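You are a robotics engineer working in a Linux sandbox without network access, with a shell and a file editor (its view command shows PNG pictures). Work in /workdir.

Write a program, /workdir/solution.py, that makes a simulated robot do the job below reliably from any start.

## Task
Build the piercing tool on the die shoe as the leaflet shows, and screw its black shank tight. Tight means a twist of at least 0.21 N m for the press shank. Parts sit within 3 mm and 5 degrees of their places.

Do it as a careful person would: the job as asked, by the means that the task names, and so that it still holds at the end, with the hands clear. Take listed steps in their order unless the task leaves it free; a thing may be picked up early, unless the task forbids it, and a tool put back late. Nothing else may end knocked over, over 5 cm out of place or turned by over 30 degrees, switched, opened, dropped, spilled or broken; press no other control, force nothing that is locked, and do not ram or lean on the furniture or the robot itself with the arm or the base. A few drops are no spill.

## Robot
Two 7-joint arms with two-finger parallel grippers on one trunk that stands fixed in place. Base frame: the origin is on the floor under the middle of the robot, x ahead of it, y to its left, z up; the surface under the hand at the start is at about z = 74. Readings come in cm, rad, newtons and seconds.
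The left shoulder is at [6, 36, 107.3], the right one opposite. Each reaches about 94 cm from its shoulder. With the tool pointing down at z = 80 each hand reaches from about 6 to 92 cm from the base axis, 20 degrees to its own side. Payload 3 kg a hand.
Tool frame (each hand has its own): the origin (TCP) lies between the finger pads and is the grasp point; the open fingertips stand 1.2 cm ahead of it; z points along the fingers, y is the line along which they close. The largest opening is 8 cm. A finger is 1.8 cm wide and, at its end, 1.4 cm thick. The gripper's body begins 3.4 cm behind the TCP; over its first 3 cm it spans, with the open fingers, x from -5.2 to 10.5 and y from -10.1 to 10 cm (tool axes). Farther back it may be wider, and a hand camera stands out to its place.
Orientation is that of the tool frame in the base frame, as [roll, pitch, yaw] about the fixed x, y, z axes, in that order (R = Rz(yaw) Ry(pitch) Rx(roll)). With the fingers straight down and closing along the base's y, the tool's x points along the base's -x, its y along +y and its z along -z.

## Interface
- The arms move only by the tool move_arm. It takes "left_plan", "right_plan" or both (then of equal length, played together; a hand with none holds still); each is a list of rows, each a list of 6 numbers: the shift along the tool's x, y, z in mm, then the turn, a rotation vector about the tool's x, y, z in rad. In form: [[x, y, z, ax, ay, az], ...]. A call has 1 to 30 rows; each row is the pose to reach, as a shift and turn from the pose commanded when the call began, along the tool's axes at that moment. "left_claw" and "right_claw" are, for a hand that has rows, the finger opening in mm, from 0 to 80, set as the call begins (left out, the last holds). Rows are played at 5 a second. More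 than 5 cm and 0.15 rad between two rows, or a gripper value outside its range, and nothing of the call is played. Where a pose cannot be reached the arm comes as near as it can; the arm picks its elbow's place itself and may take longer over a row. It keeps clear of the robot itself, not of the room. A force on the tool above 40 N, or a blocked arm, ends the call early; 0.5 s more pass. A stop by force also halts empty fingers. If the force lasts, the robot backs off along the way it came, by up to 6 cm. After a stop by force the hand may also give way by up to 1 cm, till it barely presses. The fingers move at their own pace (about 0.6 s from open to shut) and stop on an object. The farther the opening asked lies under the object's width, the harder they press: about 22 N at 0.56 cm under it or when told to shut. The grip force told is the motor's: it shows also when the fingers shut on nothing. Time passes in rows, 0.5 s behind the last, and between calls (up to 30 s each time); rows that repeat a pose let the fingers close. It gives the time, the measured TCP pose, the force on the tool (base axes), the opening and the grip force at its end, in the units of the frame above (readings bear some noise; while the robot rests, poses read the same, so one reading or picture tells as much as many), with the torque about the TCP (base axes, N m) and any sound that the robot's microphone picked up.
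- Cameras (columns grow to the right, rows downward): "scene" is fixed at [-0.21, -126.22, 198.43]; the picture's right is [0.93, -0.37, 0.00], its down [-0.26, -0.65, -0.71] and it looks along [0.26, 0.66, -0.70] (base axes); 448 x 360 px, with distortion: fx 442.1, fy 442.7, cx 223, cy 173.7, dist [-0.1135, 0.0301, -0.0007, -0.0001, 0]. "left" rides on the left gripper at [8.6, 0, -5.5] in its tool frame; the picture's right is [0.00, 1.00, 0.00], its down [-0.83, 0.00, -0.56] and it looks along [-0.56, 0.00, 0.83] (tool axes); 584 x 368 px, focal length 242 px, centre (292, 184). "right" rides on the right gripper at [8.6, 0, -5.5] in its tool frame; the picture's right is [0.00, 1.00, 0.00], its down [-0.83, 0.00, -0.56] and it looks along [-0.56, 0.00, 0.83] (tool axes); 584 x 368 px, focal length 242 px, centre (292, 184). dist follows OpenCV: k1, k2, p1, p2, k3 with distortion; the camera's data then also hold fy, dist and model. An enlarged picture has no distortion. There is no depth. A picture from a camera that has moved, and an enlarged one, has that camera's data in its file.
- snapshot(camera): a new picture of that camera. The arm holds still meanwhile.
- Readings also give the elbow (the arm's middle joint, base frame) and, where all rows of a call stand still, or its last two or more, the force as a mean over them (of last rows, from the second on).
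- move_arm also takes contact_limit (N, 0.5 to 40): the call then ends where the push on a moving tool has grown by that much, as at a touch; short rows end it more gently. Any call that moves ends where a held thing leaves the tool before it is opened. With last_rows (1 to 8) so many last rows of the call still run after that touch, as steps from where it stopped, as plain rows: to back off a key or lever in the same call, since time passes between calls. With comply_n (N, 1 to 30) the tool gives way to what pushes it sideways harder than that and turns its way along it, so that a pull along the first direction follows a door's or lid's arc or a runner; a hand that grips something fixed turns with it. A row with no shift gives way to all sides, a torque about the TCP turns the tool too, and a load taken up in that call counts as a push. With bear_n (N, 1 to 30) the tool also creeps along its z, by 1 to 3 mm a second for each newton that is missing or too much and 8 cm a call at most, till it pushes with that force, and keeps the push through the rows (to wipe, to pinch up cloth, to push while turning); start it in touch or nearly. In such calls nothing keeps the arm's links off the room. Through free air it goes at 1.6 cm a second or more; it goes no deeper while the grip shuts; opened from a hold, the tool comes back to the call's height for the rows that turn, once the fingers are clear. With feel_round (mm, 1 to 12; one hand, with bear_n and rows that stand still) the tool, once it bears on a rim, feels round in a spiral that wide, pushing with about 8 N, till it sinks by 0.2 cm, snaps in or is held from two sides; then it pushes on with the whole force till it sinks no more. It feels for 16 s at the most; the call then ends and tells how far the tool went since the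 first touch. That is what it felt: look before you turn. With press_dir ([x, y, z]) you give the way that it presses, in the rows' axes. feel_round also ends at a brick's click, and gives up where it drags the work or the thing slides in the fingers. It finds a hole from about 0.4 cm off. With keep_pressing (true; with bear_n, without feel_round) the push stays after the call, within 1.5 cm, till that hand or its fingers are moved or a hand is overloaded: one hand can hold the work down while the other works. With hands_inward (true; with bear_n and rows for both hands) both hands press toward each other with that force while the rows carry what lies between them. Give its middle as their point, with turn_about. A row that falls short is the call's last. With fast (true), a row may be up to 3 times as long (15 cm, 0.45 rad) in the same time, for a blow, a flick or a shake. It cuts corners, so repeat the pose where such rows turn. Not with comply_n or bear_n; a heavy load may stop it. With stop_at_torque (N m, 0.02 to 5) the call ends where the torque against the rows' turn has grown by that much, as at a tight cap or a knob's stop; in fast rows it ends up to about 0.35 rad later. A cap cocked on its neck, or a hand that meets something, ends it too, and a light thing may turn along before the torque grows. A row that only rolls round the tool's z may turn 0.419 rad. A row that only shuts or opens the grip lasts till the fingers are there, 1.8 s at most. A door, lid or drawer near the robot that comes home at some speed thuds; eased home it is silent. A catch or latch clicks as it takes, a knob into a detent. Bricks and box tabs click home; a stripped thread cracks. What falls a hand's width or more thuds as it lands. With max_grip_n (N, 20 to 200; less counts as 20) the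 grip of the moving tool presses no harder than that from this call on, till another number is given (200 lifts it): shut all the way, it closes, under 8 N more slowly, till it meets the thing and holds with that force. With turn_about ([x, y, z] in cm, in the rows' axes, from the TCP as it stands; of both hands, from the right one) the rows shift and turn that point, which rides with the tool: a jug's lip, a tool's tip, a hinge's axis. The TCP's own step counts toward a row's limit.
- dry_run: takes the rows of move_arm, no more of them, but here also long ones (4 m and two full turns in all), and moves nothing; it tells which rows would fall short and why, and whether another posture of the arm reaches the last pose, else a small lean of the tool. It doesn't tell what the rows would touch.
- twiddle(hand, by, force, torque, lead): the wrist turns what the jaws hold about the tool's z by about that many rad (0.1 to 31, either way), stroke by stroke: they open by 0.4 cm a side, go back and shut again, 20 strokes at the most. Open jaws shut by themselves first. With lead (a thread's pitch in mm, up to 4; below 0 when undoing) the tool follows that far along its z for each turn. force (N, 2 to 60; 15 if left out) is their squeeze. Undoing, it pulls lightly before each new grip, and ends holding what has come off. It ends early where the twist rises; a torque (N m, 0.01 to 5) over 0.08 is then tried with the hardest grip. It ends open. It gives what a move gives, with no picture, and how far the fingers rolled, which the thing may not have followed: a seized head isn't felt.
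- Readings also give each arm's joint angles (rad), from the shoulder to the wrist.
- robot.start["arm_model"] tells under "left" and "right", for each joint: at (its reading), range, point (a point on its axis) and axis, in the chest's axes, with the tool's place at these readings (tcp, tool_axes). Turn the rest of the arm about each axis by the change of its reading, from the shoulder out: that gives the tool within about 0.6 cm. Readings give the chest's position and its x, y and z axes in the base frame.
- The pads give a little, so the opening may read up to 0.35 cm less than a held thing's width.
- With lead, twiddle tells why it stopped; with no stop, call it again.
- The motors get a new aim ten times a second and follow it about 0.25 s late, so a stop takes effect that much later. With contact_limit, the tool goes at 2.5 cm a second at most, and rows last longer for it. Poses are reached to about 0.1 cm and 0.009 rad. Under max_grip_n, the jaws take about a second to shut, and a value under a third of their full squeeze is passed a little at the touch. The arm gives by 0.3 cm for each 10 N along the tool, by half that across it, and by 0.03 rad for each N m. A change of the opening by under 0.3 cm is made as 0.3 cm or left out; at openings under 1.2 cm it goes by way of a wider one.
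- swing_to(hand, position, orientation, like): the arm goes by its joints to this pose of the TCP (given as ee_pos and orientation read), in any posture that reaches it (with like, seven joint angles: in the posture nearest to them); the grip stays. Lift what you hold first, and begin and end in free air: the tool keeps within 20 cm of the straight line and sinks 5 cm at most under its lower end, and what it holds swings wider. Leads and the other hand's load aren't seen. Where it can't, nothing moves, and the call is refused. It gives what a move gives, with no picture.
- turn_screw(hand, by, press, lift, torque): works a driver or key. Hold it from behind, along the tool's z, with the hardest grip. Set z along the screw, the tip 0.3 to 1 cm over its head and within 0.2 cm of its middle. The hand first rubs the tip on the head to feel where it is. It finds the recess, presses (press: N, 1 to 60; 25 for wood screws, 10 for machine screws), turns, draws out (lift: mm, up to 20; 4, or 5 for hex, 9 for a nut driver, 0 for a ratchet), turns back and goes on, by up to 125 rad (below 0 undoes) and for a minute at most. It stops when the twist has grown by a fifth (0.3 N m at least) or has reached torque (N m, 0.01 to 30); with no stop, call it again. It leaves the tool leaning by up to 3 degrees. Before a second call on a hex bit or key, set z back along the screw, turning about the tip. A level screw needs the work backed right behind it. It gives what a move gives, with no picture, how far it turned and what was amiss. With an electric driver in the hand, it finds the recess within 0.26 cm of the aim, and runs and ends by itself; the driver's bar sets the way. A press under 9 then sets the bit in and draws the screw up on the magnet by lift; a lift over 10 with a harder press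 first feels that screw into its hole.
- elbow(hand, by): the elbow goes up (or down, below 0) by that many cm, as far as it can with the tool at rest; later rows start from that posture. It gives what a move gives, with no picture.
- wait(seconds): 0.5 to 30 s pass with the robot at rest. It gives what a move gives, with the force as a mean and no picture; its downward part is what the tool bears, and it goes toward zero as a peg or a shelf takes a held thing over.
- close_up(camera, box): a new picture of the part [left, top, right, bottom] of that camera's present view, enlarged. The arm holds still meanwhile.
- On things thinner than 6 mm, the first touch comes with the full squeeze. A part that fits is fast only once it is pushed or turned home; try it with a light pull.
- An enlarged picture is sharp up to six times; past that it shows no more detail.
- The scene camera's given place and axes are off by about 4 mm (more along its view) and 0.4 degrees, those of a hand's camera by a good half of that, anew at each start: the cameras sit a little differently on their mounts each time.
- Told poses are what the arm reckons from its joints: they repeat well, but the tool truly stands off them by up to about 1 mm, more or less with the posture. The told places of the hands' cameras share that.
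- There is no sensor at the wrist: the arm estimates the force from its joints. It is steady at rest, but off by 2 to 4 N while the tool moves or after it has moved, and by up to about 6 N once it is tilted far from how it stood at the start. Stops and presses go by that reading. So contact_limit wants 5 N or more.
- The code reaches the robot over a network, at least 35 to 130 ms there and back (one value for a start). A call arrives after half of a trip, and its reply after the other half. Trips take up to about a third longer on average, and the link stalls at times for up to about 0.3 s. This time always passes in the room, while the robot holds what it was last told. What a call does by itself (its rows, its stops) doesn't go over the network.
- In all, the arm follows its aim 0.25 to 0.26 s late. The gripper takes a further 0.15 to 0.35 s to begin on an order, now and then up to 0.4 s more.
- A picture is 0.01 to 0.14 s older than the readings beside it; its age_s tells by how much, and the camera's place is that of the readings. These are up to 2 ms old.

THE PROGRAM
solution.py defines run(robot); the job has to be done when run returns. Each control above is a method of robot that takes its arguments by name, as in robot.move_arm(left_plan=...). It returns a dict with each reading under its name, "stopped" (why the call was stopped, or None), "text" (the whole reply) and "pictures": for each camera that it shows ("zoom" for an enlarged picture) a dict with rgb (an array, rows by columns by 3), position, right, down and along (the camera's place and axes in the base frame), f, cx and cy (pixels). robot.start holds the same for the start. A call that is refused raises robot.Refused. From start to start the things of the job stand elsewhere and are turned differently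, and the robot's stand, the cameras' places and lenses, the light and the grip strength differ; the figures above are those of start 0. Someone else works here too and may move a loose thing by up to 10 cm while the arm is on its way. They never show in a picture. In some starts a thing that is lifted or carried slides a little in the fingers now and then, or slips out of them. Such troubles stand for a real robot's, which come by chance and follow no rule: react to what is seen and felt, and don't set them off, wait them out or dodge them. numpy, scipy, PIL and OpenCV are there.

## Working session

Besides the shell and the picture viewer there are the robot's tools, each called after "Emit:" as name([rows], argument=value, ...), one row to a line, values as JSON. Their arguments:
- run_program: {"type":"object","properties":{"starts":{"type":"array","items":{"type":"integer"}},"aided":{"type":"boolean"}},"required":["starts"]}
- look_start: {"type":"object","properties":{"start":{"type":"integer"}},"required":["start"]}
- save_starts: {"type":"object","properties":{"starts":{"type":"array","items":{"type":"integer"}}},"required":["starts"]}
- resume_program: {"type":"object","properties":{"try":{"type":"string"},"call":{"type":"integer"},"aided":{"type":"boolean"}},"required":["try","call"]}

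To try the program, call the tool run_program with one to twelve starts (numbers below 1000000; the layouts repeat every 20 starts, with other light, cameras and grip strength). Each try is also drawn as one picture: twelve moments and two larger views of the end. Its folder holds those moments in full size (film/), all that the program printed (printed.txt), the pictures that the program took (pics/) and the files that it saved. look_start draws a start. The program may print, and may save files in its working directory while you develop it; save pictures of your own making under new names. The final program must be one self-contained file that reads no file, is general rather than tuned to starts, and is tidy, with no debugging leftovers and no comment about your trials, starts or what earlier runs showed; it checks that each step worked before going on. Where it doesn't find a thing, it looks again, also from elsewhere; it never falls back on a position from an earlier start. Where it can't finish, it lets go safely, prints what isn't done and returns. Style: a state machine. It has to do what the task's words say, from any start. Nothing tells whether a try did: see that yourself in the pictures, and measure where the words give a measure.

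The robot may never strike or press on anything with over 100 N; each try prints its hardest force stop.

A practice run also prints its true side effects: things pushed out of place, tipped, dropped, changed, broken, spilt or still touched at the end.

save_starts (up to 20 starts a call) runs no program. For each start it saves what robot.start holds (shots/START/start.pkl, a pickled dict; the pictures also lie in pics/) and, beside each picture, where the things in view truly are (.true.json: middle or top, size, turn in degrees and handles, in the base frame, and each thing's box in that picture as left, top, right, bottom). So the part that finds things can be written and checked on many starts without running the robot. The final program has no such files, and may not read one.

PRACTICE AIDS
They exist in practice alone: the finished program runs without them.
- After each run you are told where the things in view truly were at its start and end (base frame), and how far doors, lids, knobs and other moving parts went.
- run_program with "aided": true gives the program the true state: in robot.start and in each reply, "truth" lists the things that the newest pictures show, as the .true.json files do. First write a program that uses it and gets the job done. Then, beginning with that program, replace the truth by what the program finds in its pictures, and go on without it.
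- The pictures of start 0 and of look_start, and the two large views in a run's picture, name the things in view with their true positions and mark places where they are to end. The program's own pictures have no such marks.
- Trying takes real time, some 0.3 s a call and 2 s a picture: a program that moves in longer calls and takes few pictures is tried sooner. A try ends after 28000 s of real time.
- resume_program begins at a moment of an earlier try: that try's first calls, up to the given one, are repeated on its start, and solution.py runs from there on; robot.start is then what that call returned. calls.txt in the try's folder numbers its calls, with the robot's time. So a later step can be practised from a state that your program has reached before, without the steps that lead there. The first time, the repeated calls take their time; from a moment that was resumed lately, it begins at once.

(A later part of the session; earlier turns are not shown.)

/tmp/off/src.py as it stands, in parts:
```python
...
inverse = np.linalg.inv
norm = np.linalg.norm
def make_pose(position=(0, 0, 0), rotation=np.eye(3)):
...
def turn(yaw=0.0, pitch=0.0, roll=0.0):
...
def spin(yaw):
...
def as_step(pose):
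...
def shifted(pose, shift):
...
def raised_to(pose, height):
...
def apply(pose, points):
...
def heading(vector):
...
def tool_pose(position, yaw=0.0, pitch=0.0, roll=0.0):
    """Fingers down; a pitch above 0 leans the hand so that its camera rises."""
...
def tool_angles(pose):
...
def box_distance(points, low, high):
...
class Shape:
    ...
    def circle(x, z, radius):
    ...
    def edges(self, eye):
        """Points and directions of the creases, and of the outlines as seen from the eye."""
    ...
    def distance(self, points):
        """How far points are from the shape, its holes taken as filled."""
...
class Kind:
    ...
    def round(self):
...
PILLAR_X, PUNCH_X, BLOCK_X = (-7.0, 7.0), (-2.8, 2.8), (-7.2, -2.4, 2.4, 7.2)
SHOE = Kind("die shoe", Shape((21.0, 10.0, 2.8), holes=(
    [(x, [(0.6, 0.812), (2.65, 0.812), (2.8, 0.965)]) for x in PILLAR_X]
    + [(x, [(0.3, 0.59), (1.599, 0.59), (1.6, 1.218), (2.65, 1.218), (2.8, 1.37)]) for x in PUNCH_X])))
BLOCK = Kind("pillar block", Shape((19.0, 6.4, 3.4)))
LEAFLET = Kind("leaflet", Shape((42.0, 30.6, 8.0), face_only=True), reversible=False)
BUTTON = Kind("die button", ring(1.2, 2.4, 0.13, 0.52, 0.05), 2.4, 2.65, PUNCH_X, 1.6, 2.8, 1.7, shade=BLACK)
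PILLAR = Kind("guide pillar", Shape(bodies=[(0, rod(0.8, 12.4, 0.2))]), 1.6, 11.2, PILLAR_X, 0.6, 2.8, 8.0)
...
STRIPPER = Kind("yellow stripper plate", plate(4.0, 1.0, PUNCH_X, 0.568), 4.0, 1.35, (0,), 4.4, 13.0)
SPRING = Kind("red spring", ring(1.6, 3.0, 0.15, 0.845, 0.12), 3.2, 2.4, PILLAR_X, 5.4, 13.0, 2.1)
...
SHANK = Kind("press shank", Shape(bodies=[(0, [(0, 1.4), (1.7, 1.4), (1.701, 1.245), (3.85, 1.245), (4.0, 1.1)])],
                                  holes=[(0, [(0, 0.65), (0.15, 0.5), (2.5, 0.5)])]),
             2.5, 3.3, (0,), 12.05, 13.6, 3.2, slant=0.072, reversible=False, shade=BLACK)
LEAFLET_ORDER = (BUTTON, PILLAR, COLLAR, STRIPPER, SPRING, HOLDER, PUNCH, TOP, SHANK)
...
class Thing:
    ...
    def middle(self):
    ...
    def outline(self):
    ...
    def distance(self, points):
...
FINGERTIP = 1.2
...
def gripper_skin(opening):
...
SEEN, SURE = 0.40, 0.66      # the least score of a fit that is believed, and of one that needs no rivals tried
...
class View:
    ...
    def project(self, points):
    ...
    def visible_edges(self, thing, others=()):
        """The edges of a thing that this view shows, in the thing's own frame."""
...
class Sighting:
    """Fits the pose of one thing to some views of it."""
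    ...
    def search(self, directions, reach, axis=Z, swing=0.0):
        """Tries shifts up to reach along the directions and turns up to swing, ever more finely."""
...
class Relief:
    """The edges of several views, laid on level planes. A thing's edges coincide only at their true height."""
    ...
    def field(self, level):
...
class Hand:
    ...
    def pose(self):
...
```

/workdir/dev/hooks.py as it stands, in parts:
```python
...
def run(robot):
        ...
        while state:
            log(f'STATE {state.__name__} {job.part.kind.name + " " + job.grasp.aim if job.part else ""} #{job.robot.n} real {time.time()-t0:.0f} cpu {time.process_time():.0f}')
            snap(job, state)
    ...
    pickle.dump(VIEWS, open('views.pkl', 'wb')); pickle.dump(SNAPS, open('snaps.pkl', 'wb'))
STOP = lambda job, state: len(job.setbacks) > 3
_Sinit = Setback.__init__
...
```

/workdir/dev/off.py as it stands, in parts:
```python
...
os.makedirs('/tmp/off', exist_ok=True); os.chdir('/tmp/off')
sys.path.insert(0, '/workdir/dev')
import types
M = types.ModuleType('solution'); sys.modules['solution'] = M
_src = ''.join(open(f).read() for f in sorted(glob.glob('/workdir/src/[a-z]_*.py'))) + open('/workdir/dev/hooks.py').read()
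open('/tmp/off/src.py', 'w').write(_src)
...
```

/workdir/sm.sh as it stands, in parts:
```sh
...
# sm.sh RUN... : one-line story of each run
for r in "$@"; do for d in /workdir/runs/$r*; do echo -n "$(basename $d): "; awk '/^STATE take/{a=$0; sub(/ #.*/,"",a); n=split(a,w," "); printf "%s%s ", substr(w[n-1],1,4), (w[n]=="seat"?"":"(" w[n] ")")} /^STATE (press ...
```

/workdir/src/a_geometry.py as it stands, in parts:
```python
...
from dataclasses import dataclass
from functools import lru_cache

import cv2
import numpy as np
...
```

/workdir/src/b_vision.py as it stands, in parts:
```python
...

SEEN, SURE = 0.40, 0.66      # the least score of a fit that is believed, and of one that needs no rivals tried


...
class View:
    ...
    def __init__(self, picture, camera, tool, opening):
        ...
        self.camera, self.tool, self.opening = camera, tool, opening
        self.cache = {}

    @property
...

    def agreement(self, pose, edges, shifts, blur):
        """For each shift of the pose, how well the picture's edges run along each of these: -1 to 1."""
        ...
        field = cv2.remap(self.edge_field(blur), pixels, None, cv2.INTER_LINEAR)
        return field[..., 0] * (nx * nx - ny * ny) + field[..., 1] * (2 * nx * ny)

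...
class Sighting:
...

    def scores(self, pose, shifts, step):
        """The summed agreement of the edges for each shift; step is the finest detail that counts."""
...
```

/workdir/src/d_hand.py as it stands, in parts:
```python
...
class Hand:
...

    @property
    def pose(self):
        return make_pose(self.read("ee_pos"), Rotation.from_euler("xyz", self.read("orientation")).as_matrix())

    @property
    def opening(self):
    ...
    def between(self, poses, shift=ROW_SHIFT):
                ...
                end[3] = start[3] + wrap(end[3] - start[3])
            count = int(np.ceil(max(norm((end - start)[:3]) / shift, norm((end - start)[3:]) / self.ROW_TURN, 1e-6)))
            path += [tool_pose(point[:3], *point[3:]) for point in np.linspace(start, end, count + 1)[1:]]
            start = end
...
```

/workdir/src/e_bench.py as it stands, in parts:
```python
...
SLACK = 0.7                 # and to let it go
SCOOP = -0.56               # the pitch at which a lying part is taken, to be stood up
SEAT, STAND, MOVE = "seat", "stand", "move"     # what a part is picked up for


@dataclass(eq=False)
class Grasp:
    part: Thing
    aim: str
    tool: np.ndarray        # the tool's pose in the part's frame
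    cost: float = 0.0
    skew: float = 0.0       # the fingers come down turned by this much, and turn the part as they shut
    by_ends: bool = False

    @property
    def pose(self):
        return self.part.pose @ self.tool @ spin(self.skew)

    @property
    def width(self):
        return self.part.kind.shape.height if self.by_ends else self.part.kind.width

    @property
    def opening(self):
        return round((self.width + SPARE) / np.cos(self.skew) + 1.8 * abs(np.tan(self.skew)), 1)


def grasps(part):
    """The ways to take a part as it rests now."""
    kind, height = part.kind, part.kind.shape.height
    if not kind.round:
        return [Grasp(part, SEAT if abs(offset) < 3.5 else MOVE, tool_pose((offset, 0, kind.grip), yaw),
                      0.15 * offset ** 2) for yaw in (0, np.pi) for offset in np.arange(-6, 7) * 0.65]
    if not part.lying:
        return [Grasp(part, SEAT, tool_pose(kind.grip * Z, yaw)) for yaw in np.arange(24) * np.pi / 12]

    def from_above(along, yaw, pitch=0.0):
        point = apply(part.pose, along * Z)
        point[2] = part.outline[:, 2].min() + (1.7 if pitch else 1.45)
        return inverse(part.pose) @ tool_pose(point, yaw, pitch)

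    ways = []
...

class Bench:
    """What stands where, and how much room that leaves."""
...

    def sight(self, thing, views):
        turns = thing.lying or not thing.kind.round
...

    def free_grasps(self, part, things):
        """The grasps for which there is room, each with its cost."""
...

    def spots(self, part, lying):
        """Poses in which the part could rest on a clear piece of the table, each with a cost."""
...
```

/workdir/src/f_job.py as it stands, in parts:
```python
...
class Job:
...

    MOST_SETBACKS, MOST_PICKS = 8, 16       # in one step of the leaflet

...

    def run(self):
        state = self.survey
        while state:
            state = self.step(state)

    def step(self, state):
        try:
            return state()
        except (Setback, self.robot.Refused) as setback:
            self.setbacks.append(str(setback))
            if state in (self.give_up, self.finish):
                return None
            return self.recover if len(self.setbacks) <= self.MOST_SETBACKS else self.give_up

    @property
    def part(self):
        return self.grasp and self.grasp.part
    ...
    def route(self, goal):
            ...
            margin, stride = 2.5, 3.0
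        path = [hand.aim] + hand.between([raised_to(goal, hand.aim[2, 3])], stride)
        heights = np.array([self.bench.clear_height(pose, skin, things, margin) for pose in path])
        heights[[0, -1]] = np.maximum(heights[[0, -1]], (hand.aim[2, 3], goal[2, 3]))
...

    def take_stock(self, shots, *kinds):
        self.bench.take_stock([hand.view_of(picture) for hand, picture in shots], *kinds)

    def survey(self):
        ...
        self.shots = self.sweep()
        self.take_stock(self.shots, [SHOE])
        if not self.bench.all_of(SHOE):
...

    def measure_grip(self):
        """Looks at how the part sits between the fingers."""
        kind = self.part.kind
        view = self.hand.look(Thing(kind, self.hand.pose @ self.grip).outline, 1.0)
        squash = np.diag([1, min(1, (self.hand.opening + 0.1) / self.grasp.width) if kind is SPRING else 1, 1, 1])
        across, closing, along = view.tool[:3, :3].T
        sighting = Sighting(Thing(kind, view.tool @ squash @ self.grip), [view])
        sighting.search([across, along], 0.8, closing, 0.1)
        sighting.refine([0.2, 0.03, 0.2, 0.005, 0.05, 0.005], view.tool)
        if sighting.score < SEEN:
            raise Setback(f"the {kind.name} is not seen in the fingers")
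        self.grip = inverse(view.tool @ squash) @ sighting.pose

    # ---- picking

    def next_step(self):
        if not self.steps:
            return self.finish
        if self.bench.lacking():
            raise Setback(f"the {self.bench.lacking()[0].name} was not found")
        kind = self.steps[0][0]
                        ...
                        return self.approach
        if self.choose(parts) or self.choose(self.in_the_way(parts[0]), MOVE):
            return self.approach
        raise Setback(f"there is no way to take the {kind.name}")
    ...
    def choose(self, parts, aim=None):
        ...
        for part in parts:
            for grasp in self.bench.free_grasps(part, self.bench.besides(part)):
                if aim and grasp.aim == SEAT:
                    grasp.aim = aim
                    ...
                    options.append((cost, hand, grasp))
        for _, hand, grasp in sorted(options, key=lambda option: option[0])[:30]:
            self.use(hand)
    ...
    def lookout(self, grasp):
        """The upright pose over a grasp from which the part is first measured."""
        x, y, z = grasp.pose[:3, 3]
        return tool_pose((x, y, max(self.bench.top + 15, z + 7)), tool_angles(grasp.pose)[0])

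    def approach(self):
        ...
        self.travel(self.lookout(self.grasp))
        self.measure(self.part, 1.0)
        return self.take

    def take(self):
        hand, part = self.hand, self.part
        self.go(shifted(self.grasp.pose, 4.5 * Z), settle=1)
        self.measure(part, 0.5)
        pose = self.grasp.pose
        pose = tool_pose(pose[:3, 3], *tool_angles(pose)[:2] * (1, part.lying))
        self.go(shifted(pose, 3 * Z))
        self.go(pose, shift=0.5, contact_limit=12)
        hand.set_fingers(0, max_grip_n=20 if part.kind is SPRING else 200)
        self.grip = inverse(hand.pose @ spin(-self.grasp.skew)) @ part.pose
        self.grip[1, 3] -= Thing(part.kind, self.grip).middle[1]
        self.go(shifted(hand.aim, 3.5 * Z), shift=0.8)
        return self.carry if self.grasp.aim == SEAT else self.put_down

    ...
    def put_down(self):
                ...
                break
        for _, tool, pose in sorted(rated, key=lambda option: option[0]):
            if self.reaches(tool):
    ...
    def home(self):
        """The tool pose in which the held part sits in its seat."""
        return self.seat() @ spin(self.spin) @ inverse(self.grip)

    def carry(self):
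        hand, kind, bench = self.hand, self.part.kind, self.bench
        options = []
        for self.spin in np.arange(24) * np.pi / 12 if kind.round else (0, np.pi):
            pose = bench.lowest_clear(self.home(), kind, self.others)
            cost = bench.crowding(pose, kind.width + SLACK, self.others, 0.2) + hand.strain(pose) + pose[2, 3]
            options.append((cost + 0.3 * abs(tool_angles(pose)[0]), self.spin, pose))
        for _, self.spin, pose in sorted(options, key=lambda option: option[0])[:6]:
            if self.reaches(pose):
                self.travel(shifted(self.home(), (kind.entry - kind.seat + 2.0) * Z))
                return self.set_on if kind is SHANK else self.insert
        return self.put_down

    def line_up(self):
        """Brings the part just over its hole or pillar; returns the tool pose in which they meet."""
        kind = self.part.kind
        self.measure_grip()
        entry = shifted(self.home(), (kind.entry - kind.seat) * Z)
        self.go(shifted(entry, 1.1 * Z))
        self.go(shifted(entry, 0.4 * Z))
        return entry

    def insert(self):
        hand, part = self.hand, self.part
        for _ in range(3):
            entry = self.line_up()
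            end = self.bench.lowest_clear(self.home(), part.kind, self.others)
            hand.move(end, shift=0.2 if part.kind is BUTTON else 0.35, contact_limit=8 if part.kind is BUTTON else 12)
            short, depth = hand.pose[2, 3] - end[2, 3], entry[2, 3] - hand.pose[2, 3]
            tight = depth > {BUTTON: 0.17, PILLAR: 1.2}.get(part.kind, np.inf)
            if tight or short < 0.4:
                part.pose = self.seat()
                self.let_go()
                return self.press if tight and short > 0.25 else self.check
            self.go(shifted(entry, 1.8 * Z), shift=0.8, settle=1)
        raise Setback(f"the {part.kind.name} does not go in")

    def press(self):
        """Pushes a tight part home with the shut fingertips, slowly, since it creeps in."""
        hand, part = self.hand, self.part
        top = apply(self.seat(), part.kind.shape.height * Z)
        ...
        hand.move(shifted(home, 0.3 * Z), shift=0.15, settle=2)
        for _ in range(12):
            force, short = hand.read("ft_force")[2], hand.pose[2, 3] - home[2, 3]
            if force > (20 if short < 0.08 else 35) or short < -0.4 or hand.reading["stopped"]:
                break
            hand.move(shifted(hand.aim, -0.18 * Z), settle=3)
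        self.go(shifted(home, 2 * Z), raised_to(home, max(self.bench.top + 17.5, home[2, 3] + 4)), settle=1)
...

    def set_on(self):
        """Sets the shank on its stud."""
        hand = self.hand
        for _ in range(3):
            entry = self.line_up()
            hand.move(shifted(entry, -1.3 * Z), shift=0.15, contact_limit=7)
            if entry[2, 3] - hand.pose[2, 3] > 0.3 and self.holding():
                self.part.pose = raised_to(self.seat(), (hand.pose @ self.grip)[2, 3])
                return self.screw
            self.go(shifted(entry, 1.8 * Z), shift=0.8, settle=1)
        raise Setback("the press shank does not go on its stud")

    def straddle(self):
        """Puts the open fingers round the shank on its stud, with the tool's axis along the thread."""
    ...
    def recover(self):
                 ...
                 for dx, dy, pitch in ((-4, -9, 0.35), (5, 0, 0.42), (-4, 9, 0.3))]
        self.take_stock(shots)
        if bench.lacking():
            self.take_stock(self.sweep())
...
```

```bash
cd /workdir; python3 - <<'EOF'
import sys; sys.path.insert(0,'/workdir/dev')
from ed import *
sub(B,'''        self.cache = {}
''','''        self.unexplained = np.ones(self.rgb.shape[:2], np.float32)
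        self.cache = {}
''')
sub(B,'''    def agreement(self, pose, edges, shifts, blur):''','''    def explain(self, thing):
        """Takes the edges of a known thing as spoken for: they no longer count for any other."""
        for pixel in self.project(apply(thing.pose, self.visible_edges(thing)[0])).round().astype(int).tolist():
            cv2.circle(self.unexplained, pixel, 3, 0, -1)

    def agreement(self, pose, edges, shifts, blur):''')
sub(B,'''        return field[..., 0] * (nx * nx - ny * ny) + field[..., 1] * (2 * nx * ny)''','''        unexplained = cv2.remap(self.unexplained, pixels, None, cv2.INTER_NEAREST)
        return unexplained * (field[..., 0] * (nx * nx - ny * ny) + field[..., 1] * (2 * nx * ny))''')
between(E,'    def take_stock(','    def sight(','''    def take_stock(self, views, kinds=(LEAFLET, BLOCK, *LEAFLET_ORDER), least=SEEN):
        """Forgets the loose things that the views show to be gone, and finds those that lack."""
        for thing in [thing for thing in self.things if thing.loose or thing.kind is BLOCK]:
            sighting = self.sight(thing, views)
            if sighting.well_shown and sighting.belief < GONE:
                self.things.remove(thing)
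        for thing, view in product(self.things, views):
            view.explain(thing)
        table = Relief(views, self.top)
        for small, bar, count in ((False, SURE, 4), (False, least, 10), (True, SURE, 6), (True, least, 24)):
            wanted = [kind for kind in self.lacking() if kind in kinds and kind.round == small]
            found = [(prior * sighting.belief, prior, sighting)
                     for prior, sighting in self.candidates(wanted, views, table, count)]
            for belief, prior, sighting in sorted(found, key=lambda entry: -entry[0]):
                thing = Thing(sighting.kind, sighting.pose)
                if belief > bar and thing.kind in self.lacking() and not self.taken(thing):
                    if prior * sighting.belief > bar:
                        self.things.append(thing)
                        for view in views:
                            view.explain(thing)

    def candidates(self, kinds, views, table, count):
        """Fits of these kinds to the views, each with a weight for how likely its place is.

        They are sought on the table, on other things and in the holes that take them.
        """
        floors = [table] + [Relief(views, thing.pose[2, 3] + thing.kind.shape.slab[2], thing.outline)
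                            for thing in self.things if kinds and not (thing.kind.round or thing.lying)]
        for kind in kinds:
            for lying in (False, True) if kind.round else (False,):
                guesses = [guess for floor in floors for guess in floor.guesses(kind, lying, 3 * count)]
                guesses = [thing for _, thing in sorted(guesses, key=lambda guess: -guess[0])
                           if self.supported(thing) and not self.taken(thing)]
                for thing in guesses[:count]:
                    yield 0.75 if kind is PILLAR and not lying else 1.0, self.sight(thing, views)
            for block, x in product(self.all_of(BLOCK), BLOCK_X) if kind is PILLAR else ():
                yield 1.4, self.sight(Thing(kind, block.pose @ make_pose((x, 0, 0.6))), views)
            for x in kind.seats if self.all_of(SHOE) else ():
                way = kind.entry - kind.seat
                halfway = Thing(kind, shifted(self.seat(kind, x), way / 2 * Z))
                yield 1.3, Sighting(halfway, views, self.things).search([Z], way / 2 + 0.2)

''')
sub(B,'''SEEN, SURE = 0.40, 0.66      # the least score of a fit that is believed, and of one that needs no rivals tried
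''','''GONE, SEEN, SURE = 0.25, 0.40, 0.66     # scores of fits: no such thing there; believed; believed without rivals
''')
sub(B,'''    def scores(self, pose, shifts, step):''','''    @property
    def well_shown(self):
        return sum(edges.shape[1] > 4 * self.MIN_EDGES for _, edges in self.shown) > 1

    def scores(self, pose, shifts, step):''')
sub(A,'from functools import lru_cache\n','from functools import lru_cache\nfrom itertools import product\n')
sub(F,'''    def take_stock(self, shots, *kinds):
        self.bench.take_stock([hand.view_of(picture) for hand, picture in shots], *kinds)''','''    def take_stock(self, shots, **options):
        self.bench.take_stock([hand.view_of(picture) for hand, picture in shots], **options)''')
sub(F,'self.take_stock(self.shots, [SHOE])','self.take_stock(self.shots, kinds=[SHOE])')
sub(F,'''        self.take_stock(shots)
        if bench.lacking():''','''        self.take_stock(shots, least=0.5)
        if bench.lacking():''')
sub(F,'''        path = [hand.aim] + hand.between([raised_to(goal, hand.aim[2, 3])], stride)
''','''        stops = [hand.aim, raised_to(goal, hand.aim[2, 3])]
        if norm((stops[1] - stops[0])[:2, 3]) > 12:     # the long way is made well out from the robot
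            stops[1:1] = [shifted(pose, max(0, 36 - pose[0, 3]) * X) for pose in stops]
        path = [hand.aim] + hand.between(stops[1:], stride)
''')
sub(D,'''            count = int(np.ceil(max(norm((end - start)[:3]) / shift, norm((end - start)[3:]) / self.ROW_TURN, 1e-6)))
''','''            count = int(np.ceil(max(norm((end - start)[:3]) / shift, norm((end - start)[3:]) / self.ROW_TURN, 1e-6)))
''')
EOF
cat > t2.py <<'EOF'
import sys,re,time; sys.path.insert(0,'/workdir/dev')
from off import *
for r in sys.argv[1:]:
    vs=sweep_views(r); t0=time.time()
    b=Bench(); b.top=74.05; b.take_stock(vs,[SHOE]); vs=sweep_views(r); b.take_stock(vs); vs=sweep_views(r)
    print(r,round(time.time()-t0),[k.name for k in b.lacking()],*[f"{t.kind.name.split()[-1][:4]}{t.middle[:2].round().astype(int).tolist()}{b.sight(t,vs).belief*100:.0f}".replace(' ','') for t in b.things if t.kind.round])
    # strongest false fits that remain
    for t in b.things:
        for v in vs: v.explain(t)
    table=Relief(vs,b.top); f=[(p*s.belief,s) for p,s in b.candidates([k for k in LEAFLET_ORDER],vs,table,12) if not b.taken(Thing(s.kind,s.pose))]
    print('   false:',*[f"{s.kind.name.split()[-1][:4]}{'L'*bool(Thing(s.kind,s.pose).lying)}{s.pose[:3,3].round().astype(int).tolist()}{x*100:.0f}n{len(s.shown)}".replace(' ','') for x,s in sorted(f,key=lambda p:-p[0])[:6]])
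EOF
python3 t2.py 029 024 > /tmp/a.txt & python3 t2.py 022 019; wait; cat /tmp/a.txt
```

```text
022 32 [] butt[47,34]102 coll[36,5]86 butt[34,28]84 spri[49,19]84 spri[46,28]83 pill[61,32]62 coll[54,35]75 pill[61,27]67 punc[40,21]70 punc[58,5]64 shan[60,-31]52
   false: coll[68,-62,74]28n2 buttL[85,-45,75]24n2 pillL[43,27,75]24n4 shan[26,5,74]23n2 collL[68,26,75]23n4 shan[26,20,74]23n2
019 28 [] butt[60,2]110 coll[26,-17]88 spri[56,17]83 spri[27,8]82 coll[37,30]78 pill[43,12]61 butt[24,18]69 punc[31,-7]68 pill[46,16]56 punc[52,27]61 shan[31,-18]51
   false: pillL[66,59,75]37n2 spri[69,-63,74]32n2 pillL[63,47,75]29n2 collL[63,58,75]28n2 spri[63,56,74]25n2 collL[57,18,75]22n5
029 34 [] butt[60,2]112 coll[26,-17]90 spri[27,8]84 spri[56,17]82 punc[31,-7]75 coll[37,30]73 pill[46,16]50 punc[52,27]65 butt[24,17]64 shan[31,-18]59 pill[43,12]49
   false: pillL[66,59,75]35n2 pillL[49,46,75]27n2 spriL[21,-29,76]26n2 collL[63,58,75]24n2 pillL[51,-45,75]24n3 pillL[44,46,75]24n2
024 30 [] butt[28,-12]96 pill[56,28]68 spri[30,13]90 spri[31,6]89 coll[54,2]86 pill[57,33]65 coll[37,25]83 butt[30,-2]81 punc[40,12]71 shan[43,-21]60 punc[48,11]55
   false: pillL[63,-67,75]34n2 pillL[69,-69,75]29n2 spriL[21,-29,76]27n2 coll[56,28,77]26n4 butt[87,-49,74]24n2 collL[19,-27,75]24n2
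```

```bash
cd /workdir; cat > dev/x.py <<'EOF'
import re
def experiment(self):
    for h in self.hands: self.park(h)
    for h in self.hands:
      self.hand = h
      for pitch in (0, 0.45):
        for x, y in ((28, 33), (27, 27), (24, 18), (23, 5), (23, 30), (24, 42), (30, 42)):
            row = ''
            for k in range(-8, 8):
                p = np.r_[x, y, 76.0]; yaw = k * np.pi / 8
                poses = [tool_pose(np.r_[p[:2], 89], yaw, pitch), tool_pose(p + 4.5 * Z, yaw, pitch), tool_pose(p - Z, yaw, pitch * 1.1)]
                path = h.between([*self.route(poses[0]), *poses[1:]]); path = path[::-(len(path) // 24 + 1)][::-1]
                t = self.robot.r.dry_run(**h.plan(path))['text']
                m = re.search(r'joint (\d)', t)
                row += '.' if 'every row' in t else 'A' if 'other arm' in t else 'B' if 'body' in t else m.group(1) if m else 'x'
            log('ROW', h.side[0], pitch, x, y, row)
Job.survey = experiment
EOF
./mk.sh dev/x.py
```

```text
1652 solution.py
```

Emit:
run_program(starts=[23], aided=true)

```text
start 23: the program ran to its end; ended at 47 s after 450 calls; force stops 0; side effects: none; picture: runs/030_start23/film.png
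truly, at the start (base frame, cm): guide pillar middle [56.7, 32.6, 80.8], turned -100.0 degrees; die button middle [28.2, -12.0, 75.2], turned -94.0 degrees; bronze pillar collar middle [54.1, 1.8, 74.8], turned 149.0 degrees; red rubber spring middle [31.5, 6.2, 75.5], turned -45.0 degrees; piercing punch middle [47.7, 10.6, 77.1], turned 60.0 degrees; guide pillar middle [55.9, 27.9, 80.8], turned -100.0 degrees; die button middle [30.4, -1.9, 75.2], turned 127.0 degrees; bronze pillar collar middle [36.6, 25.6, 74.8], turned -15.0 degrees; red rubber spring middle [30.2, 13.4, 75.5], turned 94.0 degrees; piercing punch middle [39.6, 12.5, 77.1], turned 115.0 degrees; yellow stripper plate middle [29.5, -26.8, 74.5], turned -90.0 degrees; punch plate middle [45.2, -41.8, 76.6], turned 122.0 degrees; blue top plate middle [57.4, -23.3, 74.6], turned 11.0 degrees; press shank middle [42.8, -21.3, 75.4], turned 80.0 degrees; pillar block middle [55.5, 25.5, 75.7], turned -100.0 degrees; leaflet middle [72.6, 6.1, 87.3], turned -91.0 degrees
truly, at the end (base frame, cm): guide pillar middle [56.7, 32.6, 80.8], turned -100.0 degrees; die button middle [28.2, -12.0, 75.2], turned -94.0 degrees; bronze pillar collar middle [54.1, 1.8, 74.8], turned 149.0 degrees; red rubber spring middle [31.5, 6.2, 75.5], turned -45.0 degrees; piercing punch middle [47.7, 10.6, 77.1], turned 60.0 degrees; guide pillar middle [55.9, 27.9, 80.8], turned -100.0 degrees; die button middle [30.4, -1.9, 75.2], turned 127.0 degrees; bronze pillar collar middle [36.6, 25.6, 74.8], turned -15.0 degrees; red rubber spring middle [30.2, 13.4, 75.5], turned 94.0 degrees; piercing punch middle [39.6, 12.5, 77.1], turned 115.0 degrees; yellow stripper plate middle [29.5, -26.8, 74.5], turned -90.0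 degrees; punch plate middle [45.2, -41.8, 76.6], turned 122.0 degrees; blue top plate middle [57.4, -23.3, 74.6], turned 11.0 degrees; press shank middle [42.8, -21.3, 75.4], turned 80.0 degrees
```

```bash
cd /workdir; grep -E "^(MAP|ROW)" runs/030*/log.txt | cut -c5- > /tmp/m.txt; paste <(sed -n 1,7p /tmp/m.txt) <(sed -n 8,14p /tmp/m.txt) <(sed -n 15,21p /tmp/m.txt) <(sed -n 22,28p /tmp/m.txt)
```

```text
l 0 28 33 B444444444444447	l 0.45 28 33 4B4B2.......444B	r 0 28 33 .7777AA.........	r 0.45 28 33 A7777....xxxxxAA
l 0 27 27 4444222444444477	l 0.45 27 27 B442.......444B1	r 0 27 27 .7777AA.........	r 0.45 27 27 A7777.......AAAA
l 0 24 18 4444422222227777	l 0.45 24 18 44.........44BBB	r 0 24 18 .77B7A..........	r 0.45 24 18 .7777.........AA
l 0 23 5 ............7777	l 0.45 23 5 ................	r 0 23 5 .7777...........	r 0.45 23 5 ..6.............
l 0 23 30 4444444444444477	l 0.45 23 30 B44422....2444B4	r 0 23 30 .7777AAAAAAAAA..	r 0.45 23 30 A7777A....xxxAAA
l 0 24 42 BB44442BBB444444	l 0.45 24 42 14B44B2.....244B	r 0 24 42 xA7777xxxxxxxxxx	r 0.45 24 42 AA777x.xxxxxxxxx
l 0 30 42 BB44BB2222444444	l 0.45 30 42 154BB........44B	r 0 30 42 xA7777xxxxxxxxxx	r 0.45 30 42 AA777x.xxxxxxxxx
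```

```bash
cd /workdir; python3 - <<'EOF'
import sys; sys.path.insert(0,'/workdir/dev')
from ed import *
between(E,'SCOOP = -0.56','class Bench:','''SCOOP = -0.56               # the pitch at which a lying part is taken, to be stood up
LEAN = 0.45                 # the pitch at which a part close to the shoulder can still be reached
SEAT, STAND, MOVE, DRAG = "seat", "stand", "move", "drag"       # what the hand goes to a part for


@dataclass(eq=False)
class Grasp:
    part: Thing
    aim: str
    tool: np.ndarray        # the tool's pose in the part's frame
    cost: float = 0.0
    pitch: float = 0.0
    skew: float = 0.0       # the fingers come down turned by this much, and turn the part as they shut
    by_ends: bool = False

    @property
    def pose(self):
        pose = self.part.pose @ self.tool @ spin(self.skew)
        return tool_pose(pose[:3, 3], tool_angles(pose)[0], self.pitch)

    @property
    def width(self):
        return self.part.kind.shape.height if self.by_ends else self.part.kind.width

    @property
    def opening(self):
        if self.aim == DRAG:
            return 0.0 if self.part.kind.round else 1.6
        return round((self.width + SPARE) / np.cos(self.skew) + 1.8 * abs(np.tan(self.skew)), 1)


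def grasps(part):
    """The ways to take a part as it rests now."""
    kind, height = part.kind, part.kind.shape.height
    if not part.lying:
        if kind.round:
            places = [(0, yaw) for yaw in np.arange(24) * np.pi / 12]
        else:
            places = list(product(np.arange(-6, 7) * 0.65, (0, np.pi)))
        return ([Grasp(part, SEAT if abs(x) < 3.5 else MOVE, tool_pose((x, 0, kind.grip), yaw), 0.15 * x ** 2)
                 for x, yaw in places]
                + [Grasp(part, MOVE, tool_pose((x, 0, max(kind.grip, 1.6)), yaw, LEAN), 1 + 0.15 * x ** 2, LEAN)
                   for x, yaw in places[::3]])

    def from_above(along, yaw, pitch=0.0):
        point = apply(part.pose, along * Z)
        point[2] = part.outline[:, 2].min() + (1.7 if pitch else 1.45)
        return inverse(part.pose) @ tool_pose(point, yaw, pitch)

    ways = []
    for up in (1, -1) if kind.reversible else (1,):
        along, yaw = kind.scoop if up > 0 else height - kind.scoop, heading(-up * part.pose[:3, 2])
        ways.append(Grasp(part, STAND, from_above(along, yaw, SCOOP), pitch=SCOOP))
        for side in (0, np.pi):
            ways += [Grasp(part, MOVE, from_above(along, yaw + side), 0.8 + 3 * abs(skew), skew=skew)
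                     for skew in (0, -0.3, 0.3, -0.6, 0.6)]
            if height + SPARE < 8:
                ways.append(Grasp(part, MOVE, from_above(height / 2, yaw + side + np.pi / 2), 1.6, by_ends=True))
    return ways


def touches(part):
    """The ways to set the fingertips on top of a part, to drag it."""
    top = part.outline[:, 2].max() if part.kind.round else part.pose[2, 3] + part.kind.shape.slab[2]
    along = heading(part.pose[:3, 2 if part.lying else 0])
    return [Grasp(part, DRAG, inverse(part.pose) @ tool_pose(np.r_[part.middle[:2], top + FINGERTIP] + aside, yaw),
                  norm(aside))
            for yaw in along + np.arange(8) * np.pi / 4
            for aside in np.outer((0, -0.6, 0.6), turn(along) @ Y)]


''')
between(E,'    def free_grasps(','    def spots(','''    def free_grasps(self, part, things, ways=grasps):
        """The grasps for which there is room, each with its cost."""
        free = []
        for grasp in ways(part):
            grasp.cost += self.crowding(grasp.pose, grasp.opening, things)
            if grasp.aim == SEAT and not part.kind.round:
                home = self.seat(part.kind, 0) @ grasp.tool
                if self.lowest_clear(home, part.kind, self.finished_tool(part.kind))[2, 3] > home[2, 3] + 0.35:
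                    grasp.aim = MOVE
            grasp.cost += 3 * (grasp.aim == MOVE and not part.lying)
            if grasp.cost < np.inf:
                free.append(grasp)
        return free

    def awkwardness(self, part, things):
        """The cost of the best plain grasp among these things."""
        return min([grasp.cost for grasp in self.free_grasps(part, things) if not grasp.skew] + [np.inf])

    def will_be_hemmed_in(self, part):
        """Whether the growing tool would leave no room to take this part when its turn comes."""
        fixed = [thing for thing in self.things if not thing.kind.seats]
        return self.awkwardness(part, fixed + self.finished_tool(part.kind)) > self.awkwardness(part, fixed) + 2

    def way_out(self, touch):
        """The shift by which a part is best dragged to where it can be gripped, or None."""
        part, others = touch.part, self.besides(touch.part)
        points = np.r_[apply(part.pose, part.kind.shape.surface), apply(touch.pose, gripper_skin(touch.opening))]
        least = np.minimum([thing.distance(points).min() - 0.1 for thing in others], 0.5)
        options = []
        for angle in np.arange(12) * np.pi / 6:
            for length in range(1, 10):
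                shift = length * turn(angle) @ X
                moved = Thing(part.kind, shifted(part.pose, shift))
                if (np.array([thing.distance(points + shift).min() for thing in others]) < least).any():
                    break
                if length % 3 == 0 and self.supported(moved) and box_distance(moved.middle[:2], *self.area) < 1:
                    options.append((self.awkwardness(moved, others) + 0.1 * length, shift))
        cost, shift = min(options, key=lambda option: option[0], default=(np.inf, None))
        return shift if cost < np.inf else None

''')
sub(F,'''        if self.choose(parts) or self.choose(self.in_the_way(parts[0]), MOVE):
''','''        if self.choose(parts) or self.choose(self.in_the_way(parts[0]), MOVE) or self.choose(parts, DRAG):
''')
sub(F,'self.bench.free_grasps(part, self.bench.besides(part)):\n                if aim','self.bench.free_grasps(part, self.bench.besides(part), touches if aim == DRAG else grasps):\n                if aim')
sub(F,'key=lambda option: option[0])[:30]:','key=lambda option: option[0]):')
sub(F,'''        """The upright pose over a grasp from which the part is first measured."""
        x, y, z = grasp.pose[:3, 3]
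        return tool_pose((x, y, max(self.bench.top + 15, z + 7)), tool_angles(grasp.pose)[0])''','''        """The pose over a grasp from which the part is first measured."""
        x, y, z = grasp.pose[:3, 3]
        return tool_pose((x, y, max(self.bench.top + 15, z + 7)), tool_angles(grasp.pose)[0], max(0, grasp.pitch))''')
sub(F,'''        self.measure(self.part, 1.0)
        return self.take
''','''        self.measure(self.part, 1.0)
        return self.drag if self.grasp.aim == DRAG else self.take

    def drag(self):
        """Draws a part that no finger fits beside into the open, with the fingertips on its top."""
        hand, part, pose = self.hand, self.part, self.grasp.pose
        shift = self.bench.way_out(self.grasp)
        if shift is None:
            raise Setback(f"the {part.kind.name} is boxed in")
        self.go(shifted(pose, Z))
        hand.move(shifted(pose, -0.45 * Z), shift=0.25, settle=1)
        self.go(shifted(hand.aim, shift), shift=0.5)
        part.pose = shifted(part.pose, shift)
        self.go(shifted(hand.aim, 3 * Z), raised_to(hand.aim, self.bench.top + 17.5), settle=1)
        return self.next_step
''')
sub(F,'''        pose = tool_pose(pose[:3, 3], *tool_angles(pose)[:2] * (1, part.lying))
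''','')
between(F,'    def measure_grip(self):','    # ---- picking','''    def measure_grip(self):
        """Looks at how the part sits between the fingers; False if it cannot be made out."""
        kind = self.part.kind
        squash = np.diag([1, min(1, (self.hand.opening + 0.1) / self.grasp.width) if kind is SPRING else 1, 1, 1])
        fits = []
        for reach, swing in ((0.8, 0.1), (2.4, 0.6)):
            view = self.hand.look(Thing(kind, self.hand.pose @ self.grip).outline, reach + 0.2)
            across, closing, along = view.tool[:3, :3].T
            sighting = Sighting(Thing(kind, view.tool @ squash @ self.grip), [view])
            sighting.search([across, along], reach, closing, swing)
            sighting.refine([0.2, 0.03, 0.2, 0.005, 0.05, 0.005], view.tool)
            fits.append((sighting.score, inverse(view.tool @ squash) @ sighting.pose))
            if sighting.score > 0.6:
                break
        score, grip = max(fits, key=lambda fit: fit[0])
        if score > SEEN:
            self.grip = grip
        return score > SEEN

''')
between(F,'    def carry(self):','    def press(self):','''    def carry(self):
        hand, kind, bench = self.hand, self.part.kind, self.bench
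        options = []
        for self.spin in np.arange(24) * np.pi / 12 if kind.round else (0, np.pi):
            pose = bench.lowest_clear(self.home(), kind, self.others)
            cost = bench.crowding(pose, kind.width + SLACK, self.others, 0.2) + hand.strain(pose) + pose[2, 3]
            if cost < np.inf and abs(tool_angles(pose)[1]) < 0.25:
                options.append((cost + 0.3 * abs(tool_angles(pose)[0]), self.spin, pose))
        for _, self.spin, pose in sorted(options, key=lambda option: option[0]):
            over = shifted(self.entry(), 2.0 * Z)
            if self.reaches(over, pose):
                self.travel(over)
                return self.line_up
        return self.put_down

    def line_up(self):
        """Brings the part just over its hole or pillar."""
        before = self.grip
        if not self.measure_grip():
            raise Setback(f"the {self.part.kind.name} is not seen in the fingers")
        slide = as_step(self.grip @ inverse(before))
        if norm(slide[:3]) > 0.5 or norm(slide[3:]) > 0.06:
            self.setbacks.append(f"the {self.part.kind.name} slides in the fingers")
            return self.carry
        self.go(shifted(self.entry(), 1.1 * Z))
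        self.go(shifted(self.entry(), 0.4 * Z))
        return self.set_on if self.part.kind is SHANK else self.insert

    def insert(self):
        hand, part = self.hand, self.part
        end = self.bench.lowest_clear(self.home(), part.kind, self.others)
        hand.move(end, shift=0.2 if part.kind is BUTTON else 0.35, contact_limit=8 if part.kind is BUTTON else 12)
        short, depth = hand.pose[2, 3] - end[2, 3], self.entry()[2, 3] - hand.pose[2, 3]
        tight = depth > {BUTTON: 0.17, PILLAR: 1.2}.get(part.kind, np.inf)
        if not self.holding():
            raise Setback(f"the {part.kind.name} slipped out")
        if not tight and short > 0.4:
            return self.back_off
        part.pose = self.seat()
        self.let_go()
        return self.press if tight and short > 0.25 else self.check

    def back_off(self):
        """Lifts a part that did not go in, to line it up anew; every other time it is gripped anew, too."""
        self.go(raised_to(self.hand.aim, self.entry()[2, 3] + 2.0), shift=0.8, settle=1)
        self.setbacks.append(f"the {self.part.kind.name} does not go in")
        return self.line_up if len(self.setbacks) % 3 else self.put_down

''')
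sub(F,'''        return self.seat() @ spin(self.spin) @ inverse(self.grip)
''','''        return self.seat() @ spin(self.spin) @ inverse(self.grip)

    def entry(self):
        """The tool pose in which the held part first meets its hole or pillar."""
        return shifted(self.home(), (self.part.kind.entry - self.part.kind.seat) * Z)
''')
between(F,'    def set_on(self):','    def straddle(','''    def set_on(self):
        """Sets the shank on its stud."""
        hand, entry = self.hand, self.entry()
        hand.move(shifted(entry, -1.3 * Z), shift=0.15, contact_limit=7)
        if entry[2, 3] - hand.pose[2, 3] < 0.3 or not self.holding():
            return self.back_off
        self.part.pose = raised_to(self.seat(), (hand.pose @ self.grip)[2, 3])
        return self.screw

''')
between(F,'    def run(self):','    @property\n    def part','''    def run(self):
        state = self.survey
        while state:
            state = self.step(state)

    def step(self, state):
        ending = state in (self.give_up, self.finish)
        if len(self.setbacks) > self.MOST_SETBACKS and not ending:
            return self.give_up
        try:
            return state()
        except (Setback, self.robot.Refused) as setback:
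            self.setbacks.append(str(setback))
            return None if ending else self.recover

''')
sub(F,'MOST_SETBACKS, MOST_PICKS = 8, 16 ','MOST_SETBACKS, MOST_PICKS = 12, 16')
sub(F,'hand.move(shifted(hand.aim, -0.18 * Z), settle=3)','hand.move(shifted(hand.aim, -(0.18 if short > 0.25 else 0.12) * Z), settle=3)')
sub(F,'for _ in range(12):\n            force','for _ in range(16):\n            force')
sub('dev/hooks.py','len(job.setbacks) > 3','len(job.setbacks) > 4')
sub('dev/hooks.py',"""+ job.grasp.aim if job.part else ""} #""","""+ job.grasp.aim if job.part else ""} #""")
EOF
sed -i 's/(press|resume|unscrew|give_up|finish)/(press|resume|unscrew|give_up|finish|drag|back_off)/' sm.sh
cat > t3.py <<'EOF'
import sys,re,time; sys.path.insert(0,'/workdir/dev')
from off import *
job=snapshot('029',350); b=job.bench; p=b.all_of(STRIPPER)[0]; print(p.pose[:3,3],heading(p.pose[:3,0]))
t0=time.time(); g=b.free_grasps(p,b.besides(p),touches); print(len(g),sorted(round(x.cost,1) for x in g)); print(b.way_out(min(g,key=lambda x:x.cost)),time.time()-t0)
EOF
grep "STATE next_step" runs/029*/log.txt | tail -3; python3 t3.py
```

```text
STATE next_step  #350 real 468 cpu 77
STATE next_step  #358 real 474 cpu 77
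STATE next_step  #366 real 480 cpu 77
[ 49.79 -12.52  73.98] -1.5103193790419542
10 [np.float64(0.2), np.float64(0.2), np.float64(0.6), np.float64(0.6), np.float64(1.5), np.float64(1.5), np.float64(1.7), np.float64(2.0), np.float64(2.0), np.float64(2.7)]
[6. 0. 0.] 2.1066300868988037
```

```bash
cd /workdir; cat > dev/tw.py <<'EOF'
def experiment(self):
    h = self.hand
    def yaw():
        p = h.picture((200, 100, 400, 226)); t = [t for t in p['truth'] or [] if t['name'] in ('press shank', 'blue top plate', 'punch plate')]
        return [(x['yaw'], x['centre'][2]) for x in t]
    log('Y', yaw())
    for tq in (0.2, 0.3, 0.45, 0.6, 0.9):
        t = self.twiddle(1, tq); log('Y', tq, yaw())
Job.probe = experiment
TIGHT = 0.12
EOF
./res.sh 029 350 dev/tw.py
```

```text
1714 solution.py
```

Emit:
resume_program(try="029_start0", call=350, aided=true)

```text
start 0: the program ran to its end; ended at 1169 s after 239 calls; force stops 1, the hardest at 40 N; side effects: none; picture: runs/031_start0/film.png
truly, at the start (base frame, cm): guide pillar middle [45.6, 15.7, 80.8], turned -124.0 degrees; die button middle [23.7, 17.6, 75.2], turned 143.0 degrees; bronze pillar collar middle [25.9, -16.8, 74.8], turned 118.0 degrees; red rubber spring middle [55.8, 16.8, 75.5], turned 99.0 degrees; piercing punch middle [31.0, -6.5, 77.1], turned -14.0 degrees; guide pillar middle [42.9, 11.7, 80.8], turned -124.0 degrees; die button middle [60.0, 2.1, 75.2], turned -27.0 degrees; bronze pillar collar middle [37.4, 29.7, 74.8], turned -125.0 degrees; red rubber spring middle [26.9, 7.6, 75.5], turned -51.0 degrees; piercing punch middle [52.1, 27.1, 77.1], turned 173.0 degrees; yellow stripper plate middle [56.0, -10.5, 74.5], turned 107.0 degrees; punch plate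 middle [35.8, -40.0, 76.6], turned -71.0 degrees; blue top plate middle [54.7, -43.8, 74.6], turned 174.0 degrees; press shank middle [31.4, -18.2, 75.4], turned -101.0 degrees; pillar block middle [41.5, 9.7, 75.7], turned -124.0 degrees; carton middle [82.3, 37.6, 76.2], turned -89.0 degrees
truly, at the end (base frame, cm): guide pillar middle [42.2, -8.0, 80.8], turned 137.0 degrees; red rubber spring middle [41.9, -22.1, 80.9], turned 126.0 degrees; die button middle [42.0, -12.2, 76.8], turned 20.0 degrees; bronze pillar collar middle [42.0, -22.0, 77.6], turned -82.0 degrees; red rubber spring middle [42.1, -8.0, 80.9], turned 53.0 degrees; piercing punch middle [41.9, -17.8, 81.7], turned 157.0 degrees; yellow stripper plate middle [42.0, -15.0, 78.9], turned 89.0 degrees; punch plate middle [42.0, -15.0, 85.0], turned -92.0 degrees; blue top plate middle [42.0, -15.0, 85.5], turned -92.0 degrees; press shank middle [42.0, -15.0, 88.1], turned 101.0 degrees
```

```bash
cd /workdir; ./sm.sh 031; sed -n '/STATE drag/,/STATE take/p' runs/031*/log.txt | head -12 | sed -e 's/ T\[[^]]*\]//' -e 's/  */ /g' | cut -c1-150; grep -E "^Y|twiddle" runs/031*/log.txt | sed -e 's/{.hand.*el1[0-9]*//' | cut -c1-260
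```

```text
031_start0: <drag> plat spri <back_off> spri <back_off> plat punc punc plat shan(move) shan(stand) d shan <finish> 
STATE drag yellow stripper plate drag #355 real 7 cpu 1
 #356 508s l p[ 49.83 -12.53 77.2 ] a[-3.08 -0. 0.16] F[-0.3 0.3 2.2] o1.64 g0.0 el124
 #357 510s l p[ 49.83 -12.5 76.19] a[-3.08 0. -0.06] F[-1.7 1.7 8.1] o1.68 g1.1 el124
 #358 513s l p[ 55.74 -12.61 76.19] a[-3.08 -0. -0.04] F[-3.7 -1. 9.8] o1.64 g0.1 el121
 #359 515s l p[ 55.83 -12.44 91.46] a[-3.07 0. -0.04] F[-0.2 -0.5 0.2] o1.64 g0.1 el128
STATE next_step yellow stripper plate drag #359 real 30 cpu 5
STATE approach yellow stripper plate seat #360 real 31 cpu 5
 #361 516s l {'left_claw': 52.0} p[ 55.83 -12.44 91.44] a[-3.07 0. -0.04] F[-0.3 -0.5 0.2] o5.24 g0.1 el128
 #362 520s l p[ 55.86 -11.8 89.03] a[-1.51 -0.2 -0.46] F[ 0.6 -0.3 -0.8] o5.24 g0.1 el128
 SEE measure yellow stripper plate sc 0.90 n [258, 236] at [ 55.7 -12.57 73.99] d [-0.19 -0.13 0.01] r [0.03 0. 0.16]
STATE take yellow stripper plate seat #364 real 35 cpu 5
    #572 900s twiddle r  fingers rolled: 16.93 strokes: 6
    #573 947s twiddle r  fingers rolled: 8.133 strokes: 5 stopped: the twist at the wrist rose to the torque asked for
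Y [(-89.0, 85.0), (-89.0, 85.5), (119.0, 88.1)]
    #575 958s twiddle r  fingers rolled: 0.017 strokes: 2 stopped: the twist at the wrist rose to the torque asked for
Y 0.2 [(-90.0, 85.0), (-90.0, 85.5), (112.0, 88.1)]
    #577 971s twiddle r  fingers rolled: 0.367 strokes: 2 stopped: the twist at the wrist rose to the torque asked for
Y 0.3 [(-91.0, 85.0), (-91.0, 85.5), (107.0, 88.1)]
    #579 1024s twiddle r  fingers rolled: 8.796 strokes: 6 stopped: it turns too hard, or the strokes slip, at about 0.38 N m
Y 0.45 [(-91.0, 85.0), (-92.0, 85.5), (104.0, 88.1)]
    #581 1094s twiddle r  fingers rolled: 14.312 strokes: 8
Y 0.6 [(-92.0, 85.0), (-93.0, 85.5), (101.0, 88.1)]
    #583 1161s twiddle r  fingers rolled: 14.242 strokes: 7
Y 0.9 [(-92.0, 85.0), (-92.0, 85.5), (101.0, 88.1)]
```

```bash
cd /workdir; awk '/STATE line_up red/{p=1} /STATE next_step/{p=0} p' runs/031*/log.txt | sed -e 's/ T\[[^]]*\]//' -e 's/  */ /g' | cut -c1-150 | head -44
```

```text
STATE line_up red spring seat #393 real 88 cpu 7
 SEE measure_grip red spring sc 0.80 n [180] at [42. -8.08 88.88] d [ 0.11 -0.01 -0.07] r [-0.1 0.35 -0.01]
 GRIP [-0.07 -0.01 2.46] was [0.04 0. 2.39] turn [0.11 0.35 0.01]
 #395 560s l p[41.77 -7.96 90.52] a[-0. -0.9 -0.56] F[ 1.2 -0.2 1.4] o2.88 g22.0 el135
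 #396 561s l p[41.83 -8.03 89.78] a[-0. -0.7 -0.36] F[ 0.3 -1.2 1.8] o2.88 g22.5 el135
STATE insert red spring seat #396 real 91 cpu 7
 #397 563s l {'contact_limit': 12} p[41.85 -8.14 89.03] a[-0. -0.7 -0.36] F[ 0.2 -0.7 0.3] o3.16 g22.3 el134 stopped in row 5 (left hand): contact
STATE back_off red spring seat #397 real 94 cpu 7
 #398 564s l p[41.82 -8.03 91.44] a[-0. -0.7 -0.36] F[ 0.6 -1.4 -1.4] o3.2 g21.9 el135
STATE line_up red spring seat #398 real 97 cpu 7
 SEE measure_grip red spring sc 0.82 n [187] at [41.83 -8.07 89.01] d [-0.06 0.01 0.05] r [ 0.12 -0.45 0. ]
 GRIP [-0.01 0. 2.42] was [-0.07 -0.01 2.46] turn [-0.12 -0.45 0. ]
 #400 566s l p[41.93 -8.01 90.43] a[ 0.01 0.1 -0.06] F[0.5 0. 0.9] o3.2 g21.2 el135
 #401 566s l p[41.89 -8.02 89.81] a[ 0.01 0. -0.16] F[-0.1 -0.7 2. ] o3.2 g21.7 el135
STATE insert red spring seat #401 real 100 cpu 7
 #402 570s l {'contact_limit': 12} p[41.91 -7.97 83.83] a[ 0.01 0. -0.06] F[-0.9 1.2 0.7] o3.2 g22.2 el132
 #403 572s l {'left_claw': 39.0} p[41.91 -7.98 83.83] a[-0. 0. 0.04] F[-1.1 1.7 1.1] o3.88 g0.1 el132
 #404 573s l p[41.88 -7.95 91.49] a[-0. 0. 0.04] F[ 0.8 -0.4 -1.8] o3.88 g0.0 el135
STATE check red spring seat #404 real 112 cpu 7
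 SEE height_over_seat red spring sc 0.87 n [197] at [41.95 -8.01 79.31] d [ 0.03 0.03 -0.06] r [-0.06 -0.05 -0. ]
STATE line_up red spring seat #417 real 130 cpu 8
 SEE measure_grip red spring sc 0.81 n [182] at [ 41.85 -22.14 88.89] d [ 0.07 -0.03 -0.05] r [ 0.02 0.53 -0.01]
 GRIP [-0.08 -0. 2.49] was [-0.01 0.01 2.44] turn [0.12 0.52 0.01]
 #419 592s l p[ 41.72 -21.99 90.54] a[-0.26 -0.9 -0.06] F[-0.3 -0.2 0.8] o2.88 g22.1 el129
 #420 593s l p[ 41.78 -22.03 89.81] a[-0.26 -0.9 -0.06] F[-0.8 0.5 0. ] o2.88 g22.0 el128
STATE insert red spring seat #420 real 133 cpu 9
 #421 595s l {'contact_limit': 12} p[ 41.86 -22.07 88.96] a[-0.26 -0.7 0.16] F[0.6 0. 0.7] o3.12 g22.6 el128 stopped in row 6 (left hand): contact
STATE back_off red spring seat #421 real 137 cpu 9
 #422 596s l p[ 41.79 -22.01 91.54] a[-0.26 -0.9 -0.06] F[ 0.6 1. -0.1] o3.2 g21.9 el129
STATE line_up red spring seat #422 real 140 cpu 9
 SEE measure_grip red spring sc 0.83 n [186] at [ 41.83 -22.03 89.1 ] d [-0.05 0.01 0.04] r [-0.24 -0.24 -0. ]
 GRIP [-0.02 -0. 2.45] was [-0.08 -0. 2.49] turn [ 0.17 -0.29 -0. ]
 #424 598s l p[ 41.75 -22.05 90.57] a[-0.26 0.2 -0.66] F[-0.8 0.6 1.8] o3.2 g22.4 el129
 #425 598s l p[ 41.81 -21.99 89.87] a[-0.26 0.2 -0.66] F[ 0.1 -0.7 0.3] o3.2 g22.1 el128
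STATE insert red spring seat #425 real 143 cpu 9
 #426 602s l {'contact_limit': 12} p[ 41.86 -22.02 83.86] a[-0.26 0.2 -0.66] F[-0.2 -0.5 0.9] o3.2 g22.8 el126
 #427 604s l {'left_claw': 39.0} p[ 41.86 -22.02 83.88] a[-0.26 0.2 -0.66] F[-0.4 -0.6 1.3] o3.88 g0.0 el126
 #428 606s l p[ 41.83 -21.97 91.55] a[-0.26 0.2 -0.66] F[ 1.6 -0.1 -0.7] o3.88 g0.1 el129
STATE check red spring seat #428 real 158 cpu 9
 SEE height_over_seat red spring sc 0.87 n [195] at [ 41.9 -22.01 79.3 ] d [ 0. 0.03 -0.08] r [-0.04 0.08 -0. ]
```

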